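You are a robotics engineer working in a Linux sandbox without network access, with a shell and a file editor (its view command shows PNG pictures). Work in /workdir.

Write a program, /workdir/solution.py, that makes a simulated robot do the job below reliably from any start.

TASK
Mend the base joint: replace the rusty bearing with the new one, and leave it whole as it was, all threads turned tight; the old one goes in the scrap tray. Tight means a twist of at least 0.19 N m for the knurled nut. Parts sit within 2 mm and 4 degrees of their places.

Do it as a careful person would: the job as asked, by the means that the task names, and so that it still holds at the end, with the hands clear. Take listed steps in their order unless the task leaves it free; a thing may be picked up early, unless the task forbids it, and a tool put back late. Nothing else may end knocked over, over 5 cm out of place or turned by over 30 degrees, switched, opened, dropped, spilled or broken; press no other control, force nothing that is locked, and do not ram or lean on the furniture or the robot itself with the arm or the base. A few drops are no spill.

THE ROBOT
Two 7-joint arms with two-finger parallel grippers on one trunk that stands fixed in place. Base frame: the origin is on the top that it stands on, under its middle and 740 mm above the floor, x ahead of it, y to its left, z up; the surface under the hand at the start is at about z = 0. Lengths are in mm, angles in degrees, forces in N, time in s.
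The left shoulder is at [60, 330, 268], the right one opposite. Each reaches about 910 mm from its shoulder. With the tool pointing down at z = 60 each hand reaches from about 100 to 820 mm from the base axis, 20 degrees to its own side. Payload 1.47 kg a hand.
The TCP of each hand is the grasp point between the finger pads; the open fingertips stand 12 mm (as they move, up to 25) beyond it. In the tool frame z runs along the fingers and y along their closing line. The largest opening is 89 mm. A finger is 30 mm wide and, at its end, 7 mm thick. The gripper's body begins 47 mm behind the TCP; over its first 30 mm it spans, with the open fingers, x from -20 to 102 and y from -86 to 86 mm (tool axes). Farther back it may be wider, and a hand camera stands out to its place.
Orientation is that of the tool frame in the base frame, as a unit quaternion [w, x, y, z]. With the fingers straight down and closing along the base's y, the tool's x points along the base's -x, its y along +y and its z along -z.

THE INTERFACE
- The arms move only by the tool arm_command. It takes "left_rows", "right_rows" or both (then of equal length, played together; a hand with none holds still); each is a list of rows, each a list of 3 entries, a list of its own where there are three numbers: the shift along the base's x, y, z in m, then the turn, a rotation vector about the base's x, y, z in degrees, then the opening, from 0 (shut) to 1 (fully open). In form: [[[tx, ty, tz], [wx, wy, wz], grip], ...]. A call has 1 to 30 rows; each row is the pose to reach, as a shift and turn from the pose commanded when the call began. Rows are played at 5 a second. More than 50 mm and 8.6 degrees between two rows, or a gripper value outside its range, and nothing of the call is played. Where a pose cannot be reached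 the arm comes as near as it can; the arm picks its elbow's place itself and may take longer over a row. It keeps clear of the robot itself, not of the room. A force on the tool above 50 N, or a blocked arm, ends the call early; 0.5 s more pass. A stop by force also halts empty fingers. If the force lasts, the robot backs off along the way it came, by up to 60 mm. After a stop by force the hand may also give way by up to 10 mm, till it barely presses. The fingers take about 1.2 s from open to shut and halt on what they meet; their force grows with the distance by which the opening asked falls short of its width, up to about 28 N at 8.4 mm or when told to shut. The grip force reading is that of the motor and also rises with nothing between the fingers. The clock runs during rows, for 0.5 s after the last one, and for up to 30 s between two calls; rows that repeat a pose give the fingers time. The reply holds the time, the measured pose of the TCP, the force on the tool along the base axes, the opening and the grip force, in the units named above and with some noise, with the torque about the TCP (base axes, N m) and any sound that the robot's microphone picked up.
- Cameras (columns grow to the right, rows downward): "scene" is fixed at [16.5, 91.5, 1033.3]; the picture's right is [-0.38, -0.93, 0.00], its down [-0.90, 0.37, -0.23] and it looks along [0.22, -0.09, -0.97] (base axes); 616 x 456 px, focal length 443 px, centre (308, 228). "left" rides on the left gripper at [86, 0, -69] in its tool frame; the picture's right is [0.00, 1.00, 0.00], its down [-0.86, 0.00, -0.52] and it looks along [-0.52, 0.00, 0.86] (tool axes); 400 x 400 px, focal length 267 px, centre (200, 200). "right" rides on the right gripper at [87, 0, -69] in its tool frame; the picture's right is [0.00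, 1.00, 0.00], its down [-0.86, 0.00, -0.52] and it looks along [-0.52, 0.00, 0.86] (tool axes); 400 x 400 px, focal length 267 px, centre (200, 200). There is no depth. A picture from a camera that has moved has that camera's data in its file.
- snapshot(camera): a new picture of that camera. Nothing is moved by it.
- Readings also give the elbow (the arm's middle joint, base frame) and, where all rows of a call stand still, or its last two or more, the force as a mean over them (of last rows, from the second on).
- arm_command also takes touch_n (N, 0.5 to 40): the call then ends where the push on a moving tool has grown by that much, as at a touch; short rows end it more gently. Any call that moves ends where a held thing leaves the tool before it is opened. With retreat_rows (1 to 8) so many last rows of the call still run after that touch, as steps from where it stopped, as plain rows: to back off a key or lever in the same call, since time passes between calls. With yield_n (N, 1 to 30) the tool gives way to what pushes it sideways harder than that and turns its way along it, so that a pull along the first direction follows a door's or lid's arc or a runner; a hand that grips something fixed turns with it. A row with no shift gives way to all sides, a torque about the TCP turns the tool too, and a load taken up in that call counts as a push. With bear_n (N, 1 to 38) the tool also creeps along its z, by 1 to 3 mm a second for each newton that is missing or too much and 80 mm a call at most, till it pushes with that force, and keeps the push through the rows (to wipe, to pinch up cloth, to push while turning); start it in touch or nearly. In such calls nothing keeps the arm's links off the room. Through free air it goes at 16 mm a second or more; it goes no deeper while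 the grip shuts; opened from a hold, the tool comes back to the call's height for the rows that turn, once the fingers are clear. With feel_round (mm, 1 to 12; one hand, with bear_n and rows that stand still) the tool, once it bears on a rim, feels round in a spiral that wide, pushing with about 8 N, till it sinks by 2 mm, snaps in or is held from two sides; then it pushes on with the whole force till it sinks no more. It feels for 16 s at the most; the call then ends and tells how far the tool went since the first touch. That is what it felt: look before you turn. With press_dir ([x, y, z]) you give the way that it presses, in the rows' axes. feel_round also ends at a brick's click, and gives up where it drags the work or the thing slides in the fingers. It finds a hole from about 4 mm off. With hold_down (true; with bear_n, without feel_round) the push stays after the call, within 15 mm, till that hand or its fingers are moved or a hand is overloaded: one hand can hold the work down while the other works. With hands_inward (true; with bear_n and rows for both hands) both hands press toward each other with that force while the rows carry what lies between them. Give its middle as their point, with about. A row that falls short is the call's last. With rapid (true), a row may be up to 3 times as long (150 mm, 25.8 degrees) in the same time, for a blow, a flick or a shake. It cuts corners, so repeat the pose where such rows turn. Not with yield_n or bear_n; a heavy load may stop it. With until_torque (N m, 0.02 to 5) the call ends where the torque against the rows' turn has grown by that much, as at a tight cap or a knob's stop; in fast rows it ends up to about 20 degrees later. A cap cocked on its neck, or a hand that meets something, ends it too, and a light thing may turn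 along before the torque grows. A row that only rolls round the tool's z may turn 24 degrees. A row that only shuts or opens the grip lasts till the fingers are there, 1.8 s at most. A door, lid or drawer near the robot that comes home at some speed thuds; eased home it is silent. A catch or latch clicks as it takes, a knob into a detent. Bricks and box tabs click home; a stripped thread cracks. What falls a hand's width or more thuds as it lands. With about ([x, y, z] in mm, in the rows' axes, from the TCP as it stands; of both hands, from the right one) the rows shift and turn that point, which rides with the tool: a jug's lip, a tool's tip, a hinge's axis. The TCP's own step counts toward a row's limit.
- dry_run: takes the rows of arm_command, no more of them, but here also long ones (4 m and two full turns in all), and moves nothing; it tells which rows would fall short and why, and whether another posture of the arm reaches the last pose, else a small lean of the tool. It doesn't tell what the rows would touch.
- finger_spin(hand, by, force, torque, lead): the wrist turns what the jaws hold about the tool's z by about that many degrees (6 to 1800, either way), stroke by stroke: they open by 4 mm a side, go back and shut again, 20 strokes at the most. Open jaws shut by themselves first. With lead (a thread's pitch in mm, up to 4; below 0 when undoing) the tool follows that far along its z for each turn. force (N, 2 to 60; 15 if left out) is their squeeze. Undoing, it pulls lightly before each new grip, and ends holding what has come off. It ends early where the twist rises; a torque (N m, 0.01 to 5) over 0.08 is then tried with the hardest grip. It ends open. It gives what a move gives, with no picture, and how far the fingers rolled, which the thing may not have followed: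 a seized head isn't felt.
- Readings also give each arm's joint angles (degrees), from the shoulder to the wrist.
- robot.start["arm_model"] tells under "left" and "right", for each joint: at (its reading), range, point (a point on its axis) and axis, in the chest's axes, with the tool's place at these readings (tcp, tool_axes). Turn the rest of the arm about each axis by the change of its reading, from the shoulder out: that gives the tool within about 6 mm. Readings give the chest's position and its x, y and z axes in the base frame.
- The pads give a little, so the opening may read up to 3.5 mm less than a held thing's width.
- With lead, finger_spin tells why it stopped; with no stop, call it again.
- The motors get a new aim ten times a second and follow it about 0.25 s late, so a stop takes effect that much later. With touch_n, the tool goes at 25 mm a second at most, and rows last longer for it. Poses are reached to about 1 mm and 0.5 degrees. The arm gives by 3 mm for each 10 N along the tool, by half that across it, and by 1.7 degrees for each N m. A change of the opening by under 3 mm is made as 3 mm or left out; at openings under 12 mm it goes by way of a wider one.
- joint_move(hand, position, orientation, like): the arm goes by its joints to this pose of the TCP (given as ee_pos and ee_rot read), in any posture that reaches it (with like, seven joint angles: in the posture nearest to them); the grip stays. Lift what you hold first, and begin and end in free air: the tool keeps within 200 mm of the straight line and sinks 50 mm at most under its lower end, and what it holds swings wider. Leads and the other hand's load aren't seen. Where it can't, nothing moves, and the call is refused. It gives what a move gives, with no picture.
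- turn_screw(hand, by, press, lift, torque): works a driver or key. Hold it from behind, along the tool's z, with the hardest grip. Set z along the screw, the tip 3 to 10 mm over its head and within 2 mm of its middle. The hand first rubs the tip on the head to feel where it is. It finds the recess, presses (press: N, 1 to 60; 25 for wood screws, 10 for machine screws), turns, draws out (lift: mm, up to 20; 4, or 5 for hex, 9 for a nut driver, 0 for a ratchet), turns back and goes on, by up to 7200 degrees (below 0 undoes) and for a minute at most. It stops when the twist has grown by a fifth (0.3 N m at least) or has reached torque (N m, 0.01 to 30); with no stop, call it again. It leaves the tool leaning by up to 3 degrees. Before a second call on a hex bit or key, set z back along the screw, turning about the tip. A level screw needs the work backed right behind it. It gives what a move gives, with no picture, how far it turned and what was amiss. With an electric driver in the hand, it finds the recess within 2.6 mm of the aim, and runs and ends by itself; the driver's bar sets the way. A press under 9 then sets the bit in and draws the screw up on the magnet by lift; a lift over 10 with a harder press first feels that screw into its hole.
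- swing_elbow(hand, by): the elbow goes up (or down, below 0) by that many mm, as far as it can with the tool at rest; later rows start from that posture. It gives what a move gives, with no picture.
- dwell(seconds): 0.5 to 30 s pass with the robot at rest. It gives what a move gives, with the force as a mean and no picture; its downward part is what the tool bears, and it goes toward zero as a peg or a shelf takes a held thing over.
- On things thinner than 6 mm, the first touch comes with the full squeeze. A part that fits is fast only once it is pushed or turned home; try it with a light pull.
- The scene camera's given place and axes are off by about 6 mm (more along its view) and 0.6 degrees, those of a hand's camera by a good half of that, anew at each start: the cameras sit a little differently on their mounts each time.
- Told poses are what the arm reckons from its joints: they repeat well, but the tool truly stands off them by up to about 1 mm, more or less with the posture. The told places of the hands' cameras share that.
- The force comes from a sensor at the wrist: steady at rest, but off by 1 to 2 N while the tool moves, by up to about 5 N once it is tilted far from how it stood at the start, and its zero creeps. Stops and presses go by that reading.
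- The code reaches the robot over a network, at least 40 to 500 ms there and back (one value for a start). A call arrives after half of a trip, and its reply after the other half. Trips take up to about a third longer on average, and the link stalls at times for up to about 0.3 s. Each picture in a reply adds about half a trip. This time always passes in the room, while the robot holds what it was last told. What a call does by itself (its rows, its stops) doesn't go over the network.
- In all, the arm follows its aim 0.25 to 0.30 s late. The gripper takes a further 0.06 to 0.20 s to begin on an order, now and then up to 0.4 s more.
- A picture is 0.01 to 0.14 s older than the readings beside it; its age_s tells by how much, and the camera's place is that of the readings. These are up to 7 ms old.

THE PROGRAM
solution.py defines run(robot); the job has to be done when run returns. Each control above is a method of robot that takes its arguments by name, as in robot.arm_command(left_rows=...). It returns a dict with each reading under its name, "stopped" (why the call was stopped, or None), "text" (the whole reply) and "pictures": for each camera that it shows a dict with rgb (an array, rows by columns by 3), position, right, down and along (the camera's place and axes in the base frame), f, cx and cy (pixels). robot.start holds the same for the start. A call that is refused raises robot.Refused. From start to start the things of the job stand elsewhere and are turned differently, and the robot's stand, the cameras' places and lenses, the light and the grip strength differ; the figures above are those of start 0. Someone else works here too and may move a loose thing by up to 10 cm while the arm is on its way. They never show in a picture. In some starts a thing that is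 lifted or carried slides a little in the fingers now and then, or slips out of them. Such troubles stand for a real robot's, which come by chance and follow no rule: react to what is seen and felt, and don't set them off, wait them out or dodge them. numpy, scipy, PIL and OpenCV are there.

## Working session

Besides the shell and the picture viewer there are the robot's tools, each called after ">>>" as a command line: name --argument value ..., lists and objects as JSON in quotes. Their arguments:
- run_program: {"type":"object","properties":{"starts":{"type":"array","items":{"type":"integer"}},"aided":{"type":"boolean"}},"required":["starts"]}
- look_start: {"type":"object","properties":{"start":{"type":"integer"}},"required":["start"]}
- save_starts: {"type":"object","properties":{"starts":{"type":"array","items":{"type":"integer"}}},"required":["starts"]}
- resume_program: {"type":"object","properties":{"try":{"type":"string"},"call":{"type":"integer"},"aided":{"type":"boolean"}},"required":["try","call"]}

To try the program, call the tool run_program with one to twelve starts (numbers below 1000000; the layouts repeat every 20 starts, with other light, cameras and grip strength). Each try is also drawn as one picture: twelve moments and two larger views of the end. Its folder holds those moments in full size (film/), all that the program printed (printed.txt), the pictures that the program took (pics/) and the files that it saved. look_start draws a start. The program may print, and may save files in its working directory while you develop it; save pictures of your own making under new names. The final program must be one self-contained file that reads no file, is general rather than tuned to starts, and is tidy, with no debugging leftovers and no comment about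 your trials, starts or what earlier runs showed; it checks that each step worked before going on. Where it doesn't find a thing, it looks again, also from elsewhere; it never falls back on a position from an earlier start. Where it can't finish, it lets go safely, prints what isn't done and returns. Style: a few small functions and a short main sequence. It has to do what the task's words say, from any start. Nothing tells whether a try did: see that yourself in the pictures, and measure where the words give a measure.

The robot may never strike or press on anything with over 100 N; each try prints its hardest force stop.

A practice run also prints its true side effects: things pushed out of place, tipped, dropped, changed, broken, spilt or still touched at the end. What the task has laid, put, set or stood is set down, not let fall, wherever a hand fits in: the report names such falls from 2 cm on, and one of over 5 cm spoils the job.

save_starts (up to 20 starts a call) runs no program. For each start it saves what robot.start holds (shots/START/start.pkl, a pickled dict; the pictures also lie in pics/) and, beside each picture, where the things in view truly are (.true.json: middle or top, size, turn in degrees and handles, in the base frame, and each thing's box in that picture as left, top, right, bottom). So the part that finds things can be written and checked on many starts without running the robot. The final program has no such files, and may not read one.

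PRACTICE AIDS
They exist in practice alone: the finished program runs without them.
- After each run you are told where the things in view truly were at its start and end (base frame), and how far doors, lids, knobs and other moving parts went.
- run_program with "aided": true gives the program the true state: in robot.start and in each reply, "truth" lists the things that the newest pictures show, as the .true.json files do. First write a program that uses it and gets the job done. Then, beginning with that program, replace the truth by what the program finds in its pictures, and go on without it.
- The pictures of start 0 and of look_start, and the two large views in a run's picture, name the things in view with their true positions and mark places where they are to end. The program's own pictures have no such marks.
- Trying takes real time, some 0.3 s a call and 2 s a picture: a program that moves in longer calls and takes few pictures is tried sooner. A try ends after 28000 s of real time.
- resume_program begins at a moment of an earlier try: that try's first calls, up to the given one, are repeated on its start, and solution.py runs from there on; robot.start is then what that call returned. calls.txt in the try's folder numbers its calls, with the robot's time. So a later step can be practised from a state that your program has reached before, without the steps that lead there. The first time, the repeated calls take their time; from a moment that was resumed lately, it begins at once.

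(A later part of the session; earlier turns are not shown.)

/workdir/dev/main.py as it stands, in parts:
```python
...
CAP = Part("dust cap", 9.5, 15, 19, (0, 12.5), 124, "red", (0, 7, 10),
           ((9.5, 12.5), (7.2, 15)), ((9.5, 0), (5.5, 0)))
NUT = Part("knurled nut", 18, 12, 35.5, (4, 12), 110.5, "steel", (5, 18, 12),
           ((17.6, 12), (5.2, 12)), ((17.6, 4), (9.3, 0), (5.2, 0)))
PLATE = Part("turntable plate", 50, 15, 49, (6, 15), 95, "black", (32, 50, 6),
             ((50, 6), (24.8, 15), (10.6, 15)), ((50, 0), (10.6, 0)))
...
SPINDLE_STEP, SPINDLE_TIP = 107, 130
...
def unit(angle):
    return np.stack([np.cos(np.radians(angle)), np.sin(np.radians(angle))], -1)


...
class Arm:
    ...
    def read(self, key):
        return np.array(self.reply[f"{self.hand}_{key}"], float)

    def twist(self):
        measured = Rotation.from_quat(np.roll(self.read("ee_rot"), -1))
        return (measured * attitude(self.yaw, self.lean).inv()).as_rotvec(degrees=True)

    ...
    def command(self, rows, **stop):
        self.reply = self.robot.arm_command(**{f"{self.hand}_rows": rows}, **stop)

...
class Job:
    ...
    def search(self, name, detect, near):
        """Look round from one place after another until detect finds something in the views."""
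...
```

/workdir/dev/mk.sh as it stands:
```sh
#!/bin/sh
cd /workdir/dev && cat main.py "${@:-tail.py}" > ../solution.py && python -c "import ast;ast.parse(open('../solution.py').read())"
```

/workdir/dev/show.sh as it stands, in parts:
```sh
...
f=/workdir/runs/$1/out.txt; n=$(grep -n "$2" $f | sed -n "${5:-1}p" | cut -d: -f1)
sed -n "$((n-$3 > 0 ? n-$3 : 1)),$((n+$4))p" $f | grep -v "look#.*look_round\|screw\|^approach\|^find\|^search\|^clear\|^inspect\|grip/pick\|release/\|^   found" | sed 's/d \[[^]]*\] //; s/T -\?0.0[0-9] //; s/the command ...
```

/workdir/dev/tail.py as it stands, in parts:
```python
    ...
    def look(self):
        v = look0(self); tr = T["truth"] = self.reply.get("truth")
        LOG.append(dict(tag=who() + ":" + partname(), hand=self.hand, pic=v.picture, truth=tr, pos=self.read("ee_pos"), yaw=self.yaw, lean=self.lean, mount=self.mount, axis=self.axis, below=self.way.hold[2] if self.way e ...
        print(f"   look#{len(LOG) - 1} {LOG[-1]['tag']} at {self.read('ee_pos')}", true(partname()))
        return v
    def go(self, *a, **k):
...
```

>>> run_program --starts '[22,28,29,31,32,33,35,36,37,38,39,20]' --aided true

```text
start 22: the program ran to its end; ended at 804 s after 475 calls; force stops 0; side effects: none; picture: runs/027_start22/film.png
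truly, at the start (base frame, mm): new bearing middle [551.0, 243.0, 7.0], turned -97.0 degrees; turntable plate middle [346.0, 191.0, 103.0], turned -135.0 degrees; knurled nut middle [346.0, 191.0, 117.0], turned -135.0 degrees; dust cap middle [346.0, 191.0, 132.0], turned -135.0 degrees; joint scrap top [190.0, 51.0, 4.0], turned -156.0 degrees; base joint leaflet middle [522.0, -38.0, 133.0], turned -139.0 degrees; scrap tray middle [190.0, 51.0, 11.0], turned -156.0 degrees
truly, at the end (base frame, mm): turntable plate middle [347.0, 191.0, 103.0], turned -135.0 degrees; knurled nut middle [346.0, 191.0, 117.0], turned -173.0 degrees; dust cap middle [346.0, 191.0, 132.0], turned -162.0 degrees; rusty bearing middle [190.0, 56.0, 11.0], turned -154.0 degrees; joint scrap top [191.0, 51.0, 4.0], turned -156.0 degrees
Trying again: the fingers missed the turntable plate.
The joint is mended.

start 28: the program ran to its end; ended at 669 s after 420 calls; force stops 0; side effects: none; picture: runs/027_start28/film.png
truly, at the start (base frame, mm): new bearing middle [408.0, 21.0, 7.0], turned 37.0 degrees; toothed pulley middle [347.0, 120.0, 88.0], turned -135.0 degrees; turntable plate middle [347.0, 120.0, 103.0], turned -135.0 degrees; knurled nut middle [347.0, 120.0, 117.0], turned -135.0 degrees; dust cap middle [347.0, 120.0, 132.0], turned -135.0 degrees; joint scrap top [194.0, -28.0, 4.0], turned -160.0 degrees; base joint leaflet middle [604.0, -1.0, 133.0], turned -139.0 degrees; scrap tray middle [194.0, -28.0, 11.0], turned -160.0 degrees
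truly, at the end (base frame, mm): toothed pulley middle [346.0, 120.0, 88.0], turned -135.0 degrees; turntable plate middle [346.0, 120.0, 103.0], turned -135.0 degrees; knurled nut middle [347.0, 120.0, 117.0], turned 68.0 degrees; dust cap middle [347.0, 120.0, 132.0], turned -165.0 degrees; rusty bearing middle [193.0, -29.0, 11.0], turned -159.0 degrees; joint scrap top [194.0, -28.0, 4.0], turned -160.0 degrees
Trying again: the toothed pulley has been moved.
The joint is mended.

start 29: the simulator could not run this start; take another

start 31: the program ran to its end; ended at 688 s after 371 calls; force stops 0; side effects: none; picture: runs/027_start31/film.png
truly, at the start (base frame, mm): new bearing middle [350.0, 187.0, 7.0], turned 57.0 degrees; turntable plate middle [260.0, 30.0, 103.0], turned -90.0 degrees; knurled nut middle [260.0, 30.0, 117.0], turned -90.0 degrees; dust cap middle [260.0, 30.0, 132.0], turned -90.0 degrees; joint scrap top [220.0, -196.0, 4.0], turned -97.0 degrees; base joint leaflet middle [537.0, -94.0, 133.0], turned -82.0 degrees; scrap tray middle [220.0, -196.0, 11.0], turned -97.0 degrees
truly, at the end (base frame, mm): toothed pulley middle [260.0, 30.0, 88.0], turned -90.0 degrees; turntable plate middle [260.0, 31.0, 103.0], turned -90.0 degrees; knurled nut middle [260.0, 30.0, 117.0], turned 156.0 degrees; dust cap middle [260.0, 30.0, 132.0], turned 159.0 degrees; rusty bearing middle [216.0, -199.0, 11.0], turned -65.0 degrees; joint scrap top [220.0, -196.0, 4.0], turned -97.0 degrees
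The joint is mended.

start 32: the program ran to its end; ended at 662 s after 385 calls; force stops 0; side effects: none; picture: runs/027_start32/film.png
truly, at the start (base frame, mm): new bearing middle [234.0, 76.0, 7.0], turned 20.0 degrees; toothed pulley middle [360.0, 130.0, 88.0], turned -90.0 degrees; turntable plate middle [360.0, 130.0, 103.0], turned -90.0 degrees; knurled nut middle [360.0, 130.0, 117.0], turned -90.0 degrees; dust cap middle [360.0, 130.0, 132.0], turned -90.0 degrees; joint scrap top [338.0, -141.0, 4.0], turned -64.0 degrees; base joint leaflet middle [652.0, 64.0, 133.0], turned -90.0 degrees; scrap tray middle [338.0, -141.0, 11.0], turned -64.0 degrees
truly, at the end (base frame, mm): turntable plate middle [360.0, 130.0, 103.0], turned -90.0 degrees; knurled nut middle [360.0, 130.0, 117.0], turned -45.0 degrees; dust cap middle [360.0, 130.0, 132.0], turned -90.0 degrees; rusty bearing middle [337.0, -140.0, 11.0], turned -90.0 degrees; joint scrap top [338.0, -142.0, 4.0], turned -64.0 degrees
Trying again: the dust cap has been moved.
The joint is mended.

start 33: the program ran to its end; ended at 906 s after 588 calls; force stops 0; side effects: none; picture: runs/027_start33/film.png
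truly, at the start (base frame, mm): new bearing middle [595.0, 349.0, 7.0], turned 86.0 degrees; toothed pulley middle [346.0, 191.0, 88.0], turned -135.0 degrees; turntable plate middle [346.0, 191.0, 103.0], turned -135.0 degrees; knurled nut middle [346.0, 191.0, 117.0], turned -135.0 degrees; dust cap middle [346.0, 191.0, 132.0], turned -135.0 degrees; joint scrap top [194.0, 69.0, 4.0], turned -141.0 degrees; base joint leaflet middle [588.0, 76.0, 133.0], turned -131.0 degrees; scrap tray middle [194.0, 69.0, 11.0], turned -141.0 degrees
truly, at the end (base frame, mm): turntable plate middle [347.0, 191.0, 103.0], turned -136.0 degrees; knurled nut middle [346.0, 191.0, 117.0], turned -173.0 degrees; dust cap middle [346.0, 191.0, 132.0], turned 180.0 degrees; rusty bearing middle [195.0, 71.0, 11.0], turned -153.0 degrees; joint scrap top [195.0, 68.0, 4.0], turned -141.0 degrees
Trying again: the left arm did not get there (stopped in row 2 (left hand): the held thing left the tool; the
Trying again: the new bearing does not go on to the spindle.
The joint is mended.

start 35: the program ran to its end; ended at 786 s after 476 calls; force stops 0; side effects: none; picture: runs/027_start35/film.png
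truly, at the start (base frame, mm): new bearing middle [545.0, 346.0, 7.0], turned -128.0 degrees; toothed pulley middle [382.0, 155.0, 88.0], turned -135.0 degrees; turntable plate middle [382.0, 155.0, 103.0], turned -135.0 degrees; knurled nut middle [382.0, 155.0, 117.0], turned -135.0 degrees; dust cap middle [382.0, 155.0, 132.0], turned -135.0 degrees; rusty bearing middle [382.0, 155.0, 59.0], turned -135.0 degrees; base joint leaflet middle [491.0, -104.0, 133.0], turned -133.0 degrees; scrap tray middle [261.0, -23.0, 11.0], turned -160.0 degrees
truly, at the end (base frame, mm): new bearing middle [382.0, 156.0, 59.0], turned -177.0 degrees; toothed pulley middle [382.0, 155.0, 88.0], turned -135.0 degrees; turntable plate middle [382.0, 156.0, 103.0], turned -134.0 degrees; knurled nut middle [382.0, 155.0, 117.0], turned 19.0 degrees; dust cap middle [382.0, 155.0, 132.0], turned -165.0 degrees; rusty bearing middle [261.0, -20.0, 11.0], turned 180.0 degrees; joint scrap top [261.0, -23.0, 4.0], turned -160.0 degrees
Trying again: the left arm did not get there (stopped in row 4 (left hand): the held thing left the tool; the
Trying again: the left arm did not get there (stopped in row 1 (left hand): the held thing left the tool; the
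Trying again: the knurled nut does not stand upright where it was set down.
The joint is mended.

start 36: the program ran to its end; ended at 848 s after 450 calls; force stops 1, the hardest at 50 N; side effects: none; picture: runs/027_start36/film.png
truly, at the start (base frame, mm): new bearing middle [153.0, 235.0, 7.0], turned -2.0 degrees; toothed pulley middle [260.0, 30.0, 88.0], turned -90.0 degrees; turntable plate middle [260.0, 30.0, 103.0], turned -90.0 degrees; knurled nut middle [260.0, 30.0, 117.0], turned -90.0 degrees; dust cap middle [260.0, 30.0, 132.0], turned -90.0 degrees; joint scrap top [239.0, -234.0, 4.0], turned -102.0 degrees; base joint leaflet middle [538.0, 19.0, 133.0], turned -96.0 degrees; scrap tray middle [239.0, -234.0, 11.0], turned -102.0 degrees
truly, at the end (base frame, mm): toothed pulley middle [260.0, 31.0, 88.0], turned -90.0 degrees; turntable plate middle [260.0, 31.0, 103.0], turned -91.0 degrees; knurled nut middle [260.0, 30.0, 117.0], turned -161.0 degrees; dust cap middle [260.0, 30.0, 132.0], turned -61.0 degrees; rusty bearing middle [236.0, -235.0, 11.0], turned -76.0 degrees; joint scrap top [239.0, -234.0, 4.0], turned -102.0 degrees
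Trying again: the left arm did not get there (stopped in row 4 (left hand): the force on the tool passed its l
Trying again: the brass spacer has shifted in the fingers.
The joint is mended.

start 37: the program ran to its end; ended at 739 s after 446 calls; force stops 0; side effects: none; picture: runs/027_start37/film.png
truly, at the start (base frame, mm): new bearing middle [380.0, 383.0, 7.0], turned -30.0 degrees; toothed pulley middle [347.0, 191.0, 88.0], turned -135.0 degrees; turntable plate middle [347.0, 191.0, 103.0], turned -135.0 degrees; knurled nut middle [347.0, 191.0, 117.0], turned -135.0 degrees; dust cap middle [347.0, 191.0, 132.0], turned -135.0 degrees; base joint leaflet middle [583.0, 77.0, 133.0], turned -143.0 degrees; scrap tray middle [178.0, 8.0, 11.0], turned -149.0 degrees
truly, at the end (base frame, mm): turntable plate middle [347.0, 190.0, 103.0], turned -135.0 degrees; knurled nut middle [347.0, 191.0, 117.0], turned -173.0 degrees; dust cap middle [347.0, 191.0, 132.0], turned -180.0 degrees; rusty bearing middle [178.0, 9.0, 11.0], turned -160.0 degrees; joint scrap top [178.0, 7.0, 4.0], turned -149.0 degrees
Trying again: the new bearing does not go on to the spindle.
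The joint is mended.

start 38: the program ran to its end; ended at 704 s after 458 calls; force stops 0; side effects: none; picture: runs/027_start38/film.png
truly, at the start (base frame, mm): new bearing middle [212.0, 261.0, 7.0], turned 23.0 degrees; toothed pulley middle [210.0, 80.0, 88.0], turned -90.0 degrees; turntable plate middle [210.0, 80.0, 103.0], turned -90.0 degrees; knurled nut middle [210.0, 80.0, 117.0], turned -90.0 degrees; dust cap middle [210.0, 80.0, 132.0], turned -90.0 degrees; joint scrap top [270.0, -214.0, 4.0], turned -81.0 degrees; base joint leaflet middle [456.0, 144.0, 133.0], turned -80.0 degrees; scrap tray middle [270.0, -214.0, 11.0], turned -81.0 degrees
truly, at the end (base frame, mm): toothed pulley middle [210.0, 80.0, 88.0], turned -90.0 degrees; turntable plate middle [210.0, 80.0, 103.0], turned -89.0 degrees; knurled nut middle [210.0, 80.0, 117.0], turned -157.0 degrees; dust cap middle [210.0, 80.0, 132.0], turned -12.0 degrees; rusty bearing middle [269.0, -217.0, 11.0], turned -61.0 degrees; joint scrap top [271.0, -214.0, 4.0], turned -81.0 degrees
The joint is mended.

start 39: the program ran to its end; ended at 690 s after 364 calls; force stops 0; side effects: none; picture: runs/027_start39/film.png
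truly, at the start (base frame, mm): new bearing middle [391.0, 315.0, 7.0], turned 123.0 degrees; toothed pulley middle [382.0, 156.0, 88.0], turned -135.0 degrees; turntable plate middle [382.0, 156.0, 103.0], turned -135.0 degrees; knurled nut middle [382.0, 156.0, 117.0], turned -135.0 degrees; dust cap middle [382.0, 156.0, 132.0], turned -135.0 degrees; rusty bearing middle [382.0, 156.0, 59.0], turned -135.0 degrees; joint scrap top [202.0, -47.0, 4.0], turned -173.0 degrees; base joint leaflet middle [595.0, 65.0, 133.0], turned -136.0 degrees; scrap tray middle [202.0, -47.0, 11.0], turned -173.0 degrees
truly, at the end (base frame, mm): new bearing middle [382.0, 156.0, 59.0], turned 92.0 degrees; toothed pulley middle [382.0, 156.0, 88.0], turned -135.0 degrees; turntable plate middle [382.0, 156.0, 103.0], turned -135.0 degrees; knurled nut middle [382.0, 156.0, 117.0], turned -145.0 degrees; dust cap middle [382.0, 156.0, 132.0], turned -135.0 degrees; rusty bearing middle [203.0, -45.0, 11.0], turned -160.0 degrees; joint scrap top [202.0, -48.0, 4.0], turned -173.0 degrees
The joint is mended.

start 20: the program ran to its end; ended at 928 s after 614 calls; force stops 0; side effects: none; picture: runs/027_start20/film.png
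truly, at the start (base frame, mm): new bearing middle [170.0, 210.0, 7.0], turned 60.0 degrees; turntable plate middle [310.0, 80.0, 103.0], turned -90.0 degrees; knurled nut middle [310.0, 80.0, 117.0], turned -90.0 degrees; dust cap middle [310.0, 80.0, 132.0], turned -90.0 degrees; joint scrap top [407.0, -160.0, 4.0], turned -86.0 degrees; base joint leaflet middle [591.0, 15.0, 133.0], turned -84.0 degrees; scrap tray middle [407.0, -160.0, 11.0], turned -86.0 degrees
truly, at the end (base frame, mm): toothed pulley middle [310.0, 80.0, 88.0], turned -90.0 degrees; turntable plate middle [310.0, 80.0, 103.0], turned -90.0 degrees; knurled nut middle [310.0, 80.0, 117.0], turned -54.0 degrees; dust cap middle [310.0, 80.0, 132.0], turned -23.0 degrees; rusty bearing middle [404.0, -158.0, 11.0], turned -139.0 degrees; joint scrap top [407.0, -160.0, 4.0], turned -86.0 degrees
Trying again: the brass spacer does not go on to the spindle.
Trying again: the brass spacer does not go on to the spindle.
Trying again: the cap has not snapped home.
The joint is mended.
```

```bash
cd /workdir; f(){ n=$(grep -n "$2" runs/$1/out.txt | sed -n "${5:-1}p" | cut -d: -f1); sed -n "$((n-$3)),$((n+$4))p" runs/$1/out.txt | grep -v "look_round\|^approach\|^find\|^search\|^clear\|^inspect" | sed 's/the commanded pose is now the measured one//; s/(the readings are from after the stop)//; s/T -\?0.0[0-9] //' | cut -c1-210; echo; }; f 027_start36 "Trying" 12 16; f 027_start33 "does not go on" 28 1; f 027_start37 "does not go on" 26 1
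```

```text
   swung right untangle/rest/switch [ 259.2 -445. ] time: 413.6 left_ee_pos: [174.6, 529.4, 600.3] left_ee_rot:  [ 68.1 -69.3 -42.5 172.  -41.1  75.5  49.4] -> [-30.3 -19.9   0.1  68.2   0.1 131.5   0. ] [ 259.
   way 0 -20 0 0 [12.5  0.  25.6]
   go 425 l pick_up 6 -> True pos [150.3 238.3  82.9] d [-0.4  0.2] yaw 0 lean -20 F [0.3 0.1 0. ] open 64.8  
   look#31 pick_up:new bearing at [150.3 238.3  82.9] [153.0, 235.0, 7.0] yaw -2.0 tilt 0
   go 430 l pick_up 5 -> True pos [149.9 237.3  27.5] d [-0.3 -0.6] yaw 0 lean -20 F [ 0.3 -0.2 -0.2] open 64.8  
   go 433 l grip/pick_up  -> True pos [149.9 237.3  27.6] d [-0.3 -0.6] yaw 0 lean -20 F [0.3 0.1 0.2] open 46.7  
   go 434 l lift/pick_up 15 -> True pos [149.7 237.7  48.1] d [-0.5 -0.2] yaw 0 lean -20 F [ 0.3 -0.1 -1.5] open 46.7  
set_down ['new bearing', array([140,  95,   0])] t=434.5
   way 45 -20 0 0 [12.5 -0.  25.6]
   go 442 l set_down/park  -> the left arm did not get there (stopped in row 4 (left hand): the force on the tool passed its limit at 50 N ; ) pos [136.9  95.8  66.7] d [0. 0.] yaw 45 lean -20 F [-0.2  0.6 -0.5
Trying again: the left arm did not get there (stopped in row 4 (left hand): the force on the tool passed its limit at 50 N ; ).
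set_down ['new bearing', array([140,  95,   0])] t=441.7
   way 75 -20 0 0 [12.5 -0.  25.6]
   go 450 l set_down/park/clear_hand 3 -> False pos [137.6  94.9  27.4] d [0.6 0.1] yaw 76 lean -20 F [0.4 0.3 0.4] open 46.7  
   look#32 set_down/park/clear_hand:new bearing at [140.3  95.7 129.8] [142.0, 95.0, 7.0] yaw 47.0 tilt 0
   found (array([141.,  96.,   0.]), array([0., 0., 1.]))
   way -15 0 0 0 [ 0.   0.  24.6]
   go 465 l pick_up 6 -> True pos [141.1  96.2  79.6] d [0.1 0.2] yaw -15 lean 0 F [ 0.4  0.1 -0.4] open 65.1  
   look#33 pick_up:new bearing at [141.1  96.2  79.6] [142.0, 95.0, 7.0] yaw 47.0 tilt 0
   go 470 l pick_up 5 -> True pos [141.2  96.   25. ] d [-0.  -0.1] yaw -15 lean 0 F [ 0.3 -0.1 -0.1] open 65.1  
   go 472 l grip/pick_up  -> True pos [141.3  96.1  25. ] d [ 0.1 -0. ] yaw -15 lean 0 F [0.2 2.5 7.4] open 46.7  
   go 474 l lift/pick_up 15 -> True pos [141.1  96.   44.4] d [-0.1 -0.1] yaw -15 lean 0 F [ 0.2  0.1 -1.3] open 46.7  
   look#34 fit:new bearing at [260.   30.  184.9] [261.0, 31.0, 167.0] yaw 133.0 tilt 0

   way 0 0 0 0 [ 0.   0.  24.6]
   go 556 l pick_up 6 -> True pos [ 235.8 -109.9   79.2] d [0.2 0.3] yaw 0 lean 0 F [ 0.7 -0.2  0.4] open 64.8  
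   look#81 pick_up:new bearing at [ 235.8 -109.9   79.2] [236.0, -111.0, 7.0] yaw 13.0 tilt 0
   go 560 l pick_up 5 -> True pos [ 235.7 -110.1   25. ] d [0.4 0.1] yaw 0 lean 0 F [-0.1  0.1  0.6] open 64.8  
   go 562 l grip/pick_up  -> True pos [ 235.8 -109.8   24.1] d [0.5 0.4] yaw 0 lean 0 F [0.3 0.2 0.8] open 46.4  
   go 563 l lift/pick_up 15 -> True pos [ 235.6 -110.    44.9] d [0.3 0.2] yaw 0 lean 0 F [ 0.4  0.1 -0.8] open 46.4  
   look#82 fit:new bearing at [346.6 192.1 185.3] [347.0, 191.0, 168.0] yaw 36.0 tilt 0
   go 572 l thread_on/fit 7 -> False pos [346.9 190.4 130.8] d [ 0.7 -0.9] yaw -19 lean 0 F [ 0.   0.4 -0.5] open 46.4  
   go 575 l thread_on/fit 7 -> False pos [347.2 190.  131.3] d [ 0.3 -0.4] yaw -19 lean 0 F [-0.1  0.4  0.3] open 46.4  
   go 577 l thread_on/fit 7 -> False pos [347.3 190.2 131.4] d [ 0.4 -0.2] yaw -19 lean 0 F [ 0.3  0.  -0.7] open 46.4  
   go 580 l thread_on/fit 7 -> False pos [347.2 190.2 130.6] d [ 0.3 -0.2] yaw -19 lean 0 F [-0.1  0.6  0. ] open 46.4  
   go 583 l thread_on/fit 7 -> False pos [347.7 189.8 131. ] d [ 0.1 -0.6] yaw -19 lean 0 F [0.  0.6 0. ] open 46.1  
   go 586 l thread_on/fit 7 -> False pos [347.4 189.8 130.5] d [ 0.1 -1.2] yaw -19 lean 0 F [0.  0.5 0.6] open 46.1  
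   go 589 l thread_on/fit 7 -> False pos [347.4 190.1 130.3] d [ 0.9 -0.9] yaw -19 lean 0 F [0.  0.9 0.8] open 46.1  
   go 592 l thread_on/fit 7 -> False pos [347.5 189.9 130.2] d [ 1.3 -0.5] yaw -19 lean 0 F [0.7 0.7 0.1] open 46.1  
   go 595 l thread_on/fit 7 -> False pos [347.6 189.2 130.6] d [ 1.1 -0.6] yaw -19 lean 0 F [0.1 0.5 0. ] open 46.1  
   go 598 l thread_on/fit 7 -> False pos [347.9 188.8 131. ] d [ 0.6 -1. ] yaw -19 lean 0 F [0.  1.1 0.1] open 46.1  
   go 601 l thread_on/fit 7 -> False pos [348.6 189.2 131. ] d [ 0.3 -1.2] yaw -19 lean 0 F [-0.5  0.6  0.3] open 46.1  
   go 604 l thread_on/fit 7 -> False pos [348.6 189.7 131.5] d [ 0.7 -1.7] yaw -19 lean 0 F [ 0.3  0.2 -0.7] open 46.1  
   go 606 l thread_on/fit 7 -> False pos [347.  190.4 130.3] d [ 0.1 -1.4] yaw -19 lean 0 F [ 0.6  0.2 -0.9] open 46.1  
   go 610 l thread_on/fit 7 -> False pos [346.5 190.7 126.6] d [ 0.6 -0.7] yaw -19 lean 0 F [ 0.1  0.  -2.4] open 46.1  
   go 612 l thread_on/fit 7 -> False pos [347.6 189.7 129.8] d [ 1.1 -1. ] yaw -19 lean 0 F [0.  0.6 0.4] open 46.1  
   go 615 l thread_on/fit 7 -> False pos [347.3 188.5 131.4] d [ 1.8 -1.2] yaw -19 lean 0 F [ 1.5  0.3 -0.1] open 46.1  
   go 618 l thread_on/fit 7 -> False pos [348.1 188.9 129.7] d [ 1.6 -0.4] yaw -19 lean 0 F [ 0.4  0.6 -0.3] open 46.1  
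   go 621 l thread_on/fit 7 -> False pos [348.1 189.1 129.6] d [ 0.6 -0.6] yaw -19 lean 0 F [-0.2  0.4  0.4] open 46.1  
   go 624 l thread_on/fit 7 -> False pos [347.7 189.5 130. ] d [ 0.7 -1.7] yaw -19 lean 0 F [ 0.2  0.  -1. ] open 46.1  
   go 627 l thread_on/fit 7 -> False pos [346.8 190.4 127.2] d [ 0.8 -0.8] yaw -19 lean 0 F [-0.1  0.5  0.1] open 46.1  
   go 630 l thread_on/fit 7 -> False pos [347.8 189.5 129.6] d [ 1.  -0.9] yaw -19 lean 0 F [-0.5  0.3  0.8] open 46.1  
Trying again: the new bearing does not go on to the spindle.

   look#31 pick_up:new bearing at [380.  382.3  79.5] [380.0, 383.0, 7.0] yaw -30.0 tilt 0
   go 364 l pick_up 5 -> True pos [379.2 382.6  24.2] d [-0.1  0. ] yaw -0 lean 0 F [-0.6  0.4  0.4] open 65.3  
   go 366 l grip/pick_up  -> True pos [379.3 382.7  24.5] d [0.  0.1] yaw -0 lean 0 F [-0.3  0.2  0.4] open 46.8  
   go 368 l lift/pick_up 15 -> True pos [379.1 382.8  44.2] d [-0.2  0.2] yaw -0 lean 0 F [-0.3  0.6 -1.1] open 46.8  
   look#32 fit:new bearing at [345.3 190.4 185.8] [346.0, 189.0, 167.0] yaw -84.0 tilt 0
   go 375 l thread_on/fit 7 -> False pos [346.4 190.5 132.3] d [1.  0.2] yaw -19 lean 0 F [ 0.5  0.5 -0.5] open 46.4  
   go 378 l thread_on/fit 7 -> False pos [346.7 190.7 126.5] d [0.3 0.2] yaw -19 lean 0 F [ 0.   0.4 -0.1] open 46.4  
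   go 382 l thread_on/fit 7 -> False pos [346.6 190.8 126.4] d [-0.1  0.1] yaw -19 lean 0 F [-0.5  0.5  0.6] open 46.4  
   go 385 l thread_on/fit 7 -> False pos [346.8 190.8 126.1] d [0.2 0. ] yaw -19 lean 0 F [-0.2  0.1  0.2] open 46.4  
   go 388 l thread_on/fit 7 -> False pos [346.9 190.7 126.1] d [ 0.1 -0.1] yaw -19 lean 0 F [ 0.1 -0.5 -2. ] open 46.4  
   go 391 l thread_on/fit 7 -> False pos [347.  190.4 125.9] d [ 0.1 -0.3] yaw -19 lean 0 F [ 0.1 -0.1  0. ] open 46.4  
   go 394 l thread_on/fit 7 -> False pos [346.8 190.5 126. ] d [-0.2  0.1] yaw -19 lean 0 F [-0.7  0.6  0.3] open 46.4  
   go 398 l thread_on/fit 7 -> False pos [347.1 190.3 126. ] d [ 0.3 -0.2] yaw -19 lean 0 F [-0.3  0.1  0. ] open 46.4  
   go 401 l thread_on/fit 7 -> False pos [347.  190.4 125.9] d [-0.1  0.1] yaw -19 lean 0 F [ 0.2 -0.2 -1.5] open 46.4  
   go 404 l thread_on/fit 7 -> False pos [347.  190.4 126.1] d [0. 0.] yaw -19 lean 0 F [-0.5  0.7  0.1] open 46.4  
   go 407 l thread_on/fit 7 -> False pos [346.9 190.1 125.7] d [-0.1 -0.3] yaw -19 lean 0 F [-0.5  0.6 -0.2] open 46.4  
   go 410 l thread_on/fit 7 -> False pos [347.  190.3 125.7] d [0.1 0.2] yaw -19 lean 0 F [-0.7  0.4  0.6] open 46.4  
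   go 413 l thread_on/fit 7 -> False pos [347.1 190.4 125.7] d [0.1 0.1] yaw -19 lean 0 F [ 0.   0.  -1.5] open 46.4  
   go 416 l thread_on/fit 7 -> False pos [347.  190.4 126. ] d [-0.1  0. ] yaw -19 lean 0 F [-0.7  0.3 -0.2] open 46.4  
   go 420 l thread_on/fit 7 -> False pos [347.  190.3 125.8] d [ 0.  -0.1] yaw -19 lean 0 F [-0.8  0.8  0.7] open 46.4  
   go 423 l thread_on/fit 7 -> False pos [347.  190.1 125.8] d [ 0.  -0.2] yaw -19 lean 0 F [-0.2  0.5 -0.2] open 46.4  
   go 426 l thread_on/fit 7 -> False pos [347.  190.3 125.9] d [0.  0.2] yaw -19 lean 0 F [-0.7  0.3  0. ] open 46.4  
   go 429 l thread_on/fit 7 -> False pos [347.  190.3 125.6] d [0. 0.] yaw -19 lean 0 F [-0.7  0.9  0.6] open 46.4  
   go 432 l thread_on/fit 7 -> False pos [347.  190.3 125.8] d [0. 0.] yaw -19 lean 0 F [-0.6  0.6  0.2] open 46.4  
   go 436 l thread_on/fit 7 -> False pos [347.  190.3 125.8] d [0. 0.] yaw -19 lean 0 F [-0.5  0.5 -0.2] open 46.4  
   go 439 l thread_on/fit 7 -> False pos [346.9 190.2 126.2] d [-0.1 -0.1] yaw -19 lean 0 F [-0.2  0.6  0.6] open 46.4  
Trying again: the new bearing does not go on to the spindle.
```

```bash
cd /workdir; f(){ n=$(grep -n "$2" runs/$1/out.txt | sed -n "${5:-1}p" | cut -d: -f1); sed -n "$((n-$3)),$((n+$4))p" runs/$1/out.txt | grep -v "look_round\|^approach\|^find\|^search\|^clear\|^inspect" | sed 's/the commanded pose is now the measured one//; s/(the readings are from after the stop)//; s/T -\?0.0[0-9] //' | cut -c1-170; echo; }; f 027_start20 "does not go on" 27 1;  f 027_start20 "snapped" 8 30; sed -n '/^   \[(/p' runs/027_start{20,33,36,37}/out.txt | cut -c1-260
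```

```text
   go 422 l pick_up 6 -> True pos [210.3 -93.2  80.9] d [-0.4  0.2] yaw 0 lean 0 F [ 0.   0.9 -0.5] open 46.9  
   look#36 pick_up:brass spacer at [210.3 -93.2  80.9] [210.0, -95.0, 5.0] yaw -85.0 tilt 0
   go 426 l pick_up 5 -> True pos [210.7 -93.5  26.4] d [0.1 0.1] yaw 0 lean 0 F [ 0.2  0.5 -0.6] open 46.9  
   go 428 l grip/pick_up  -> True pos [210.7 -93.1  25.9] d [0.1 0.5] yaw 0 lean 0 F [ 0.3  0.8 -0.7] open 28.1  
   go 429 l lift/pick_up 15 -> True pos [210.8 -93.2  46.3] d [0.2 0.4] yaw 0 lean 0 F [ 0.2  0.8 -0.9] open 28.1  
   look#37 fit:brass spacer at [310.7  81.4 185.6] [312.0, 81.0, 165.0] yaw -15.0 tilt 0
   go 437 l thread_on/fit 7 -> False pos [310.   81.1 133.2] d [-0.  -0.3] yaw 45 lean 0 F [-0.1  0.2 -0.4] open 28.1  
   go 440 l thread_on/fit 7 -> False pos [310.3  80.6 132.5] d [ 0.3 -0.5] yaw 45 lean 0 F [ 0.  -0.5  0.1] open 28.1  
   go 443 l thread_on/fit 7 -> False pos [310.5  80.2 131.4] d [ 0.5 -0.9] yaw 45 lean 0 F [ 0.2  0.3 -0.4] open 28.1  
   go 446 l thread_on/fit 7 -> False pos [310.5  79.9 131.3] d [ 0.  -0.3] yaw 45 lean 0 F [0.  0.9 0.2] open 28.1  
   go 449 l thread_on/fit 7 -> False pos [311.2  80.4 131.8] d [0.  0.2] yaw 45 lean 0 F [ 0.3  0.4 -0.6] open 28.1  
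   go 452 l thread_on/fit 7 -> False pos [311.   79.9 131.2] d [ 0.1 -0.9] yaw 44 lean 0 F [0.  0.9 0.5] open 28.1  
   go 456 l thread_on/fit 7 -> False pos [310.3  80.1 130.6] d [ 0.2 -0.7] yaw 45 lean 0 F [-1.1 -0.9 -1.2] open 28.1  
   go 459 l thread_on/fit 7 -> False pos [310.2  80.2 130.2] d [0.4 0. ] yaw 45 lean 0 F [-1.4  0.5 -1.2] open 28.1  
   go 462 l thread_on/fit 7 -> False pos [309.9  80.1 130.5] d [-0.3 -0.1] yaw 45 lean 0 F [ 0.1  0.7 -0.7] open 28.1  
   go 465 l thread_on/fit 7 -> False pos [310.5  80.1 130.7] d [-0.1  0.5] yaw 45 lean 0 F [-0.4  1.3  0.7] open 28.1  
   go 468 l thread_on/fit 7 -> False pos [312.1  80.1 131.3] d [ 0.5 -0.1] yaw 44 lean 0 F [-0.4  0.6  0.2] open 28.1  
   go 471 l thread_on/fit 7 -> False pos [311.9  80.  130.7] d [ 0.7 -1.2] yaw 44 lean 0 F [ 0.   0.4 -0.4] open 28.1  
   go 474 l thread_on/fit 7 -> False pos [310.2  80.1 129.8] d [ 0.  -1.5] yaw 44 lean 0 F [-1.6 -0.9 -0.9] open 28.1  
   go 477 l thread_on/fit 7 -> False pos [309.2  80.3 127.1] d [-0.  -0.9] yaw 45 lean 0 F [ 1.  -2.2 -1.8] open 28.1  
   go 481 l thread_on/fit 7 -> False pos [309.4  80.1 127.3] d [ 0.2 -0.2] yaw 45 lean 0 F [ 0.4  0.2 -1.2] open 28.1  
   go 484 l thread_on/fit 7 -> False pos [309.4  80.1 127.5] d [0. 0.] yaw 45 lean 0 F [ 0.5  0.4 -0.8] open 28.1  
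   go 487 l thread_on/fit 7 -> False pos [309.4  79.9 127.5] d [ 0.  -0.2] yaw 45 lean 0 F [-0.1  0.6 -0.2] open 28.1  
   go 490 l thread_on/fit 7 -> False pos [309.4  79.9 127.3] d [0. 0.] yaw 45 lean 0 F [ 1.1  0.  -2.2] open 28.1  
   go 493 l thread_on/fit 7 -> False pos [309.5  79.9 127. ] d [0.1 0. ] yaw 45 lean 0 F [ 0.5 -0.2 -2.3] open 28.1  
   go 496 l thread_on/fit 7 -> False pos [309.5  80.2 127.2] d [0.  0.3] yaw 45 lean 0 F [ 0.3 -0.1 -1.2] open 28.1  
   go 499 l thread_on/fit 7 -> False pos [309.5  80.2 127.5] d [0. 0.] yaw 45 lean 0 F [ 0.1  0.1 -0.9] open 28.1  
Trying again: the brass spacer does not go on to the spindle.

   go 851 l pick_up 5 -> True pos [195.5 -24.3  26.5] d [-0.4 -0.1] yaw -0 lean 0 F [ 0.8  0.3 -0.5] open 37.0  
   go 852 l grip/pick_up  -> True pos [195.5 -24.2  26.5] d [-0.4  0. ] yaw -0 lean 0 F [ 0.9  0.4 -0.5] open 18.8  
   go 854 l lift/pick_up 15 -> True pos [195.9 -23.9  46.5] d [0.  0.3] yaw -0 lean 0 F [ 0.7  0.4 -0.7] open 18.8  
   look#55 fit:dust cap at [309.5  81.6 184.8] [311.0, 81.0, 166.0] yaw -29.0 tilt 0
   go 861 l thread_on/fit 14 -> False pos [311.   81.7 155.1] d [1.  0.3] yaw 45 lean 0 F [ 0.9  0.3 -0.5] open 18.8  
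   go 864 l thread_on/fit 14 -> False pos [311.9  80.6 153. ] d [ 0.9 -1.1] yaw 44 lean 0 F [0.5 0.2 0.1] open 18.8  
   go 868 l thread_on/fit 14 -> False pos [313.   80.3 152.5] d [ 1.1 -0.3] yaw 44 lean 0 F [0.2 0.6 0.5] open 18.8  
   go 874 l press_cap/fit 18 -> False pos [310.4  80.2 167.3] d [ 0.4 -1.2] yaw 45 lean 0 F [0.1 0.4 0.7] open 0.0  
Trying again: the cap has not snapped home.
   pose dust cap near [310.   81.4 129. ] 4 views -> (array([310.5,  81.5, 126.2]), [0.0, 0.0, 1.0]) true [310.0, 80.0, 133.0] yaw -28.0 tilt 0 3s
   found (array([310.5,  81.5, 126.2]), array([0., 0., 1.]))
   go 906 l take_off 6 -> True pos [310.9  82.  153. ] d [0.4 0.5] yaw 44 lean 0 F [ 0.9  0.5 -0.5] open 34.6  
   go 907 l grip/take_off  -> True pos [310.9  81.2 153. ] d [ 0.4 -0.3] yaw 44 lean 0 F [ 1.  -2.3 -0.4] open 18.8  
   go 909 l lift/take_off 15 -> True pos [311.1  82.2 184.9] d [0.6 0.7] yaw 44 lean 0 F [ 0.8  0.5 -0.8] open 18.8  
   look#64 fit:dust cap at [311.  82. 185.] [310.0, 82.0, 165.0] yaw -24.0 tilt 2
   go 913 l thread_on/fit 14 -> False pos [310.9  80.4 151.6] d [ 0.9 -1. ] yaw 45 lean 0 F [ 3.6 -1.4 -1.2] open 18.8  heard: snap
   go 919 l press_cap/fit 18 -> False pos [310.3  80.9 163.4] d [ 0.3 -0.5] yaw 45 lean 0 F [0.1 1.2 0.7] open 0.0  
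   look#65 check_seat/fit:dust cap at [309.9  81.  184.4] [310.0, 80.0, 132.0] yaw -23.0 tilt 0
The joint is mended.
   swung left untangle/rest/withdraw [138.7 546.1] time: 927.4 left_ee_pos: [138.0, 546.1, 599.9] left_ee_rot:  [ 22.5 -21.3  21.3 144.2   9.2  56.   37.3] -> [-71.9 -19.

   [('left', array([-0.9,  2.9,  1. ,  0.5,  0.3,  0.1]), array([310. ,  81.4])), ('right', array([-0.7, -0.8, -4.5,  0.1, -0.1, -0.1]), array([311.2,  80.8]))] 89.68117790410005 (array([ 411.7, -162.4]), array([100.9, 132. ]), 4.763641834259033) [170.5 211.2 
   [('left', array([ 1.6,  6.1, -2.4, -0.1, -0. ,  0. ]), array([346.2, 191.3])), ('right', array([ 0.6,  2.9, -5.2,  0.1,  0.1,  0. ]), array([347. , 191.7]))] 45.087940046729386 (array([191.5,  67. ]), array([129.6,  97.6]), 40.60129165649414) [345.5 191.6 1
   [('left', array([-1.3, -0.2, -4.6, -0. ,  0.4,  0.2]), array([259.4,  30.4])), ('right', array([-1.1,  2.8, -4. ,  0.3,  0.3,  0.2]), array([260.5,  31.1]))] 89.78290586222771 (array([ 238.5, -238.1]), array([136.5,  95.3]), 77.90524291992188) [152.8 236.  
   [('left', array([ 1.7, -1.2,  6.4, -0.2, -0.1, -0.1]), array([345.4, 190.3])), ('right', array([-0.4, -1. , -5. ,  0.1,  0.1,  0. ]), array([346. , 191.8]))] 45.047305842876426 (array([175.2,   2.1]), array([134.6,  99.5]), 30.963754653930664) [379.2 382.5 
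```

```bash
cd /workdir/runs; python - <<'E'
import re,glob,collections
out=collections.defaultdict(list)
for f in sorted(glob.glob('02[3-7]_*/out.txt')):
    part=None; seq=[]
    for l in open(f):
        m=re.search(r'look#\d+ fit:(.*) at',l)
        if m:
            if seq: out[part].append(seq)
            part=m.group(1); seq=[f.split('/')[0][1:].replace('_start','/')]
        m=re.search(r'thread_on/fit\S* \d+ -> (\w+) pos \[ *(\S+) +(\S+) +(\S+?) *\]',l)
        if m and seq: seq.append(round(float(m.group(4))))
    if seq: out[part].append(seq)
for p,S in out.items():
    print(p,len(S),'first try',sum(len(s)==2 for s in S))
    for s in S:
        if len(s)>(3 if p!='dust cap' else 3): print('    ',*s)
E
```

```text
new bearing 28 first try 21
     26/18 132 131 131
     26/2 132 123 86
     27/33 131 131 131 131 131 130 130 130 131 131 131 132 130 127 130 131 130 130 130 127 130
     27/37 132 126 126 126 126 126 126 126 126 126 126 126 126 126 126 126 126 126 126 126 126
brass spacer 29 first try 17
     25/1 98 98 97 97 97 97 97 96 96 96 96 96 96 96 95 95 95 95 95 95
     25/6 134 134 134 134 133 133 92
     26/18 134 133 132 132 132 132 125 125
     26/19 132 131 131 127 126 126 125 124 91
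     27/20 133 132 131 131 132 131 131 130 130 131 131 131 130 127 127 128 128 127 127 127 128
     27/20 134 132 130 129 129 129 129 129 129 129 129 129 129 129 129 129 129 129 129 129 129
     27/20 134 124 122 92
     27/22 135 134 135 134 134 135 134 134 134 133 134 135 134 134 92
     27/28 134 134 134 133 92
toothed pulley 24 first try 17
turntable plate 23 first try 20
knurled nut 34 first try 12
     25/3 154 154 154 154 154 153 145
     25/8 154 154 154 154 154 154 154 154 154 153 154 153 153 153 153 153 153 153 145
     25/8 154 154 154 154 142
     25/8 155 154 154 154 154 154 154 154 143
     25/8 154 154 154 154 154 154 154 153 143
     25/8 154 154 154 154 154 154 154 154 154 154 153 154 153 153 153 153 153 153 153 153 153
     26/2 154 153 154
     27/22 154 154 154 154 155 155 154 154 154 154 155 155 155 154 145
     27/32 154 154 145
     27/36 155 154 154 154 154 154 155 153 154 153 154 154 154 145
     27/37 154 154 145
     27/38 154 154 154 154 154 154 153 152 152 153 153 153 153 152 151 152 152 153 152 152 146
     27/39 153 153 154 145
dust cap 20 first try 18
     27/20 155 153 152
     27/38 155 153 151
```

```bash
cd /workdir/dev; cat > x_feel.py <<'E'

def _feel(self, part, z):
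    arm = self.arm; rng = np.random.default_rng(int(arm.reply["time"] * 10))
    hold = arm.way.hold[2]; catch = (SPINDLE_TIP if part in (NUT, CAP) else SPINDLE_STEP) + hold
    sizes = (2.5, 1.5, 1.5, 0) if part not in (CAP, PLATE) else (1.5,)
    for k, size in enumerate(sizes):
        off = size * unit(rng.uniform(0, 360))
        arm.go(arm.axis + off, SPINDLE_TIP + hold + 6)
        arm.go(z=catch + 2, step=10)
        t = arm.reply["time"]
        arm.command([[[0, 0, 0], [0, 0, 0], 0]] * 5, bear_n=10, feel_round=4)
        p = arm.read("ee_pos"); txt = [l for l in arm.reply["text"].split("\n") if not l.startswith(("left", "right", "time", "chest"))]
        print("FEEL", part.name, off, "-> d", p[:2] - arm.axis, "z", round(p[2] - z, 1), "F", arm.read("ft_force"), "tw", arm.twist(), f"{arm.reply['time'] - t:.0f}s", txt)
        arm.aim = p
        if k < len(sizes) - 1:
            arm.go(z=SPINDLE_TIP + hold + 6, step=10); v = arm.look()
    if arm.aim[2] > z + 3.5: _thread(self, part, z)
_thread = Job.thread_on; Job.thread_on = _feel
E
./mk.sh x_feel.py tail.py
```

```text
(no output)
```

>>> run_program --starts '[0,17,18]' --aided true

```text
start 0: the program ran to its end; ended at 1265 s after 643 calls; force stops 1, the hardest at 50 N; side effects: none; picture: runs/028_start0/film.png
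truly, at the start (base frame, mm): new bearing middle [170.0, 210.0, 7.0], turned 60.0 degrees; turntable plate middle [310.0, 80.0, 103.0], turned -90.0 degrees; knurled nut middle [310.0, 80.0, 117.0], turned -90.0 degrees; dust cap middle [310.0, 80.0, 132.0], turned -90.0 degrees; joint scrap top [407.0, -160.0, 4.0], turned -86.0 degrees; base joint leaflet middle [591.0, 15.0, 133.0], turned -84.0 degrees; scrap tray middle [407.0, -160.0, 11.0], turned -86.0 degrees
truly, at the end (base frame, mm): toothed pulley middle [310.0, 80.0, 88.0], turned -89.0 degrees; turntable plate middle [310.0, 80.0, 102.0], turned -90.0 degrees; knurled nut middle [310.0, 80.0, 117.0], turned -40.0 degrees; dust cap middle [310.0, 80.0, 132.0], turned 14.0 degrees; rusty bearing middle [403.0, -162.0, 11.0], turned 56.0 degrees; joint scrap top [407.0, -159.0, 4.0], turned -86.0 degrees
Trying again: the toothed pulley has shifted in the fingers.
Trying again: the toothed pulley has shifted in the fingers.
Trying again: the toothed pulley has shifted in the fingers.
Trying again: the toothed pulley has shifted in the fingers.
Trying again: the toothed pulley has shifted in the fingers.
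Trying again: the toothed pulley has shifted in the fingers.
Trying again: the toothed pulley has shifted in the fingers.
Trying again: the toothed pulley has shifted in the fingers.
Trying again: the knurled nut has shifted in the fingers.
The joint is mended.

start 17: the program ran to its end; ended at 966 s after 503 calls; force stops 1, the hardest at 50 N; side effects: none; picture: runs/028_start17/film.png
truly, at the start (base frame, mm): new bearing middle [380.0, 383.0, 7.0], turned -30.0 degrees; toothed pulley middle [347.0, 191.0, 88.0], turned -135.0 degrees; turntable plate middle [347.0, 191.0, 103.0], turned -135.0 degrees; knurled nut middle [347.0, 191.0, 117.0], turned -135.0 degrees; dust cap middle [347.0, 191.0, 132.0], turned -135.0 degrees; joint scrap top [178.0, 8.0, 4.0], turned -149.0 degrees; base joint leaflet middle [583.0, 77.0, 133.0], turned -143.0 degrees; scrap tray middle [178.0, 8.0, 11.0], turned -149.0 degrees
truly, at the end (base frame, mm): turntable plate middle [346.0, 190.0, 102.0], turned -135.0 degrees; knurled nut middle [347.0, 191.0, 117.0], turned 175.0 degrees; dust cap middle [347.0, 191.0, 132.0], turned -180.0 degrees; rusty bearing middle [178.0, 11.0, 11.0], turned -145.0 degrees; joint scrap top [178.0, 8.0, 4.0], turned -149.0 degrees
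Trying again: the left arm did not get there (stopped in row 6 (left hand): the held thing left the tool; the
Trying again: the left arm did not get there (stopped in row 4 (left hand): the held thing left the tool; the
The joint is mended.

start 18: the program ran to its end; ended at 1074 s after 631 calls; force stops 1, the hardest at 50 N; side effects: none; picture: runs/028_start18/film.png
truly, at the start (base frame, mm): toothed pulley middle [210.0, 80.0, 88.0], turned -90.0 degrees; turntable plate middle [210.0, 80.0, 103.0], turned -90.0 degrees; knurled nut middle [210.0, 80.0, 117.0], turned -90.0 degrees; dust cap middle [210.0, 80.0, 132.0], turned -90.0 degrees; rusty bearing middle [210.0, 80.0, 59.0], turned -90.0 degrees; joint scrap top [270.0, -214.0, 4.0], turned -81.0 degrees; base joint leaflet middle [456.0, 144.0, 133.0], turned -80.0 degrees; scrap tray middle [270.0, -214.0, 11.0], turned -81.0 degrees
truly, at the end (base frame, mm): new bearing middle [210.0, 80.0, 59.0], turned -111.0 degrees; toothed pulley middle [210.0, 80.0, 88.0], turned -91.0 degrees; turntable plate middle [210.0, 80.0, 103.0], turned -91.0 degrees; knurled nut middle [210.0, 80.0, 117.0], turned 111.0 degrees; dust cap middle [210.0, 80.0, 132.0], turned -15.0 degrees; rusty bearing middle [269.0, -218.0, 11.0], turned -62.0 degrees; joint scrap top [271.0, -214.0, 4.0], turned -81.0 degrees
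Trying again: the new bearing does not go on to the spindle.
Trying again: the fingers missed the brass spacer.
The joint is mended.
```

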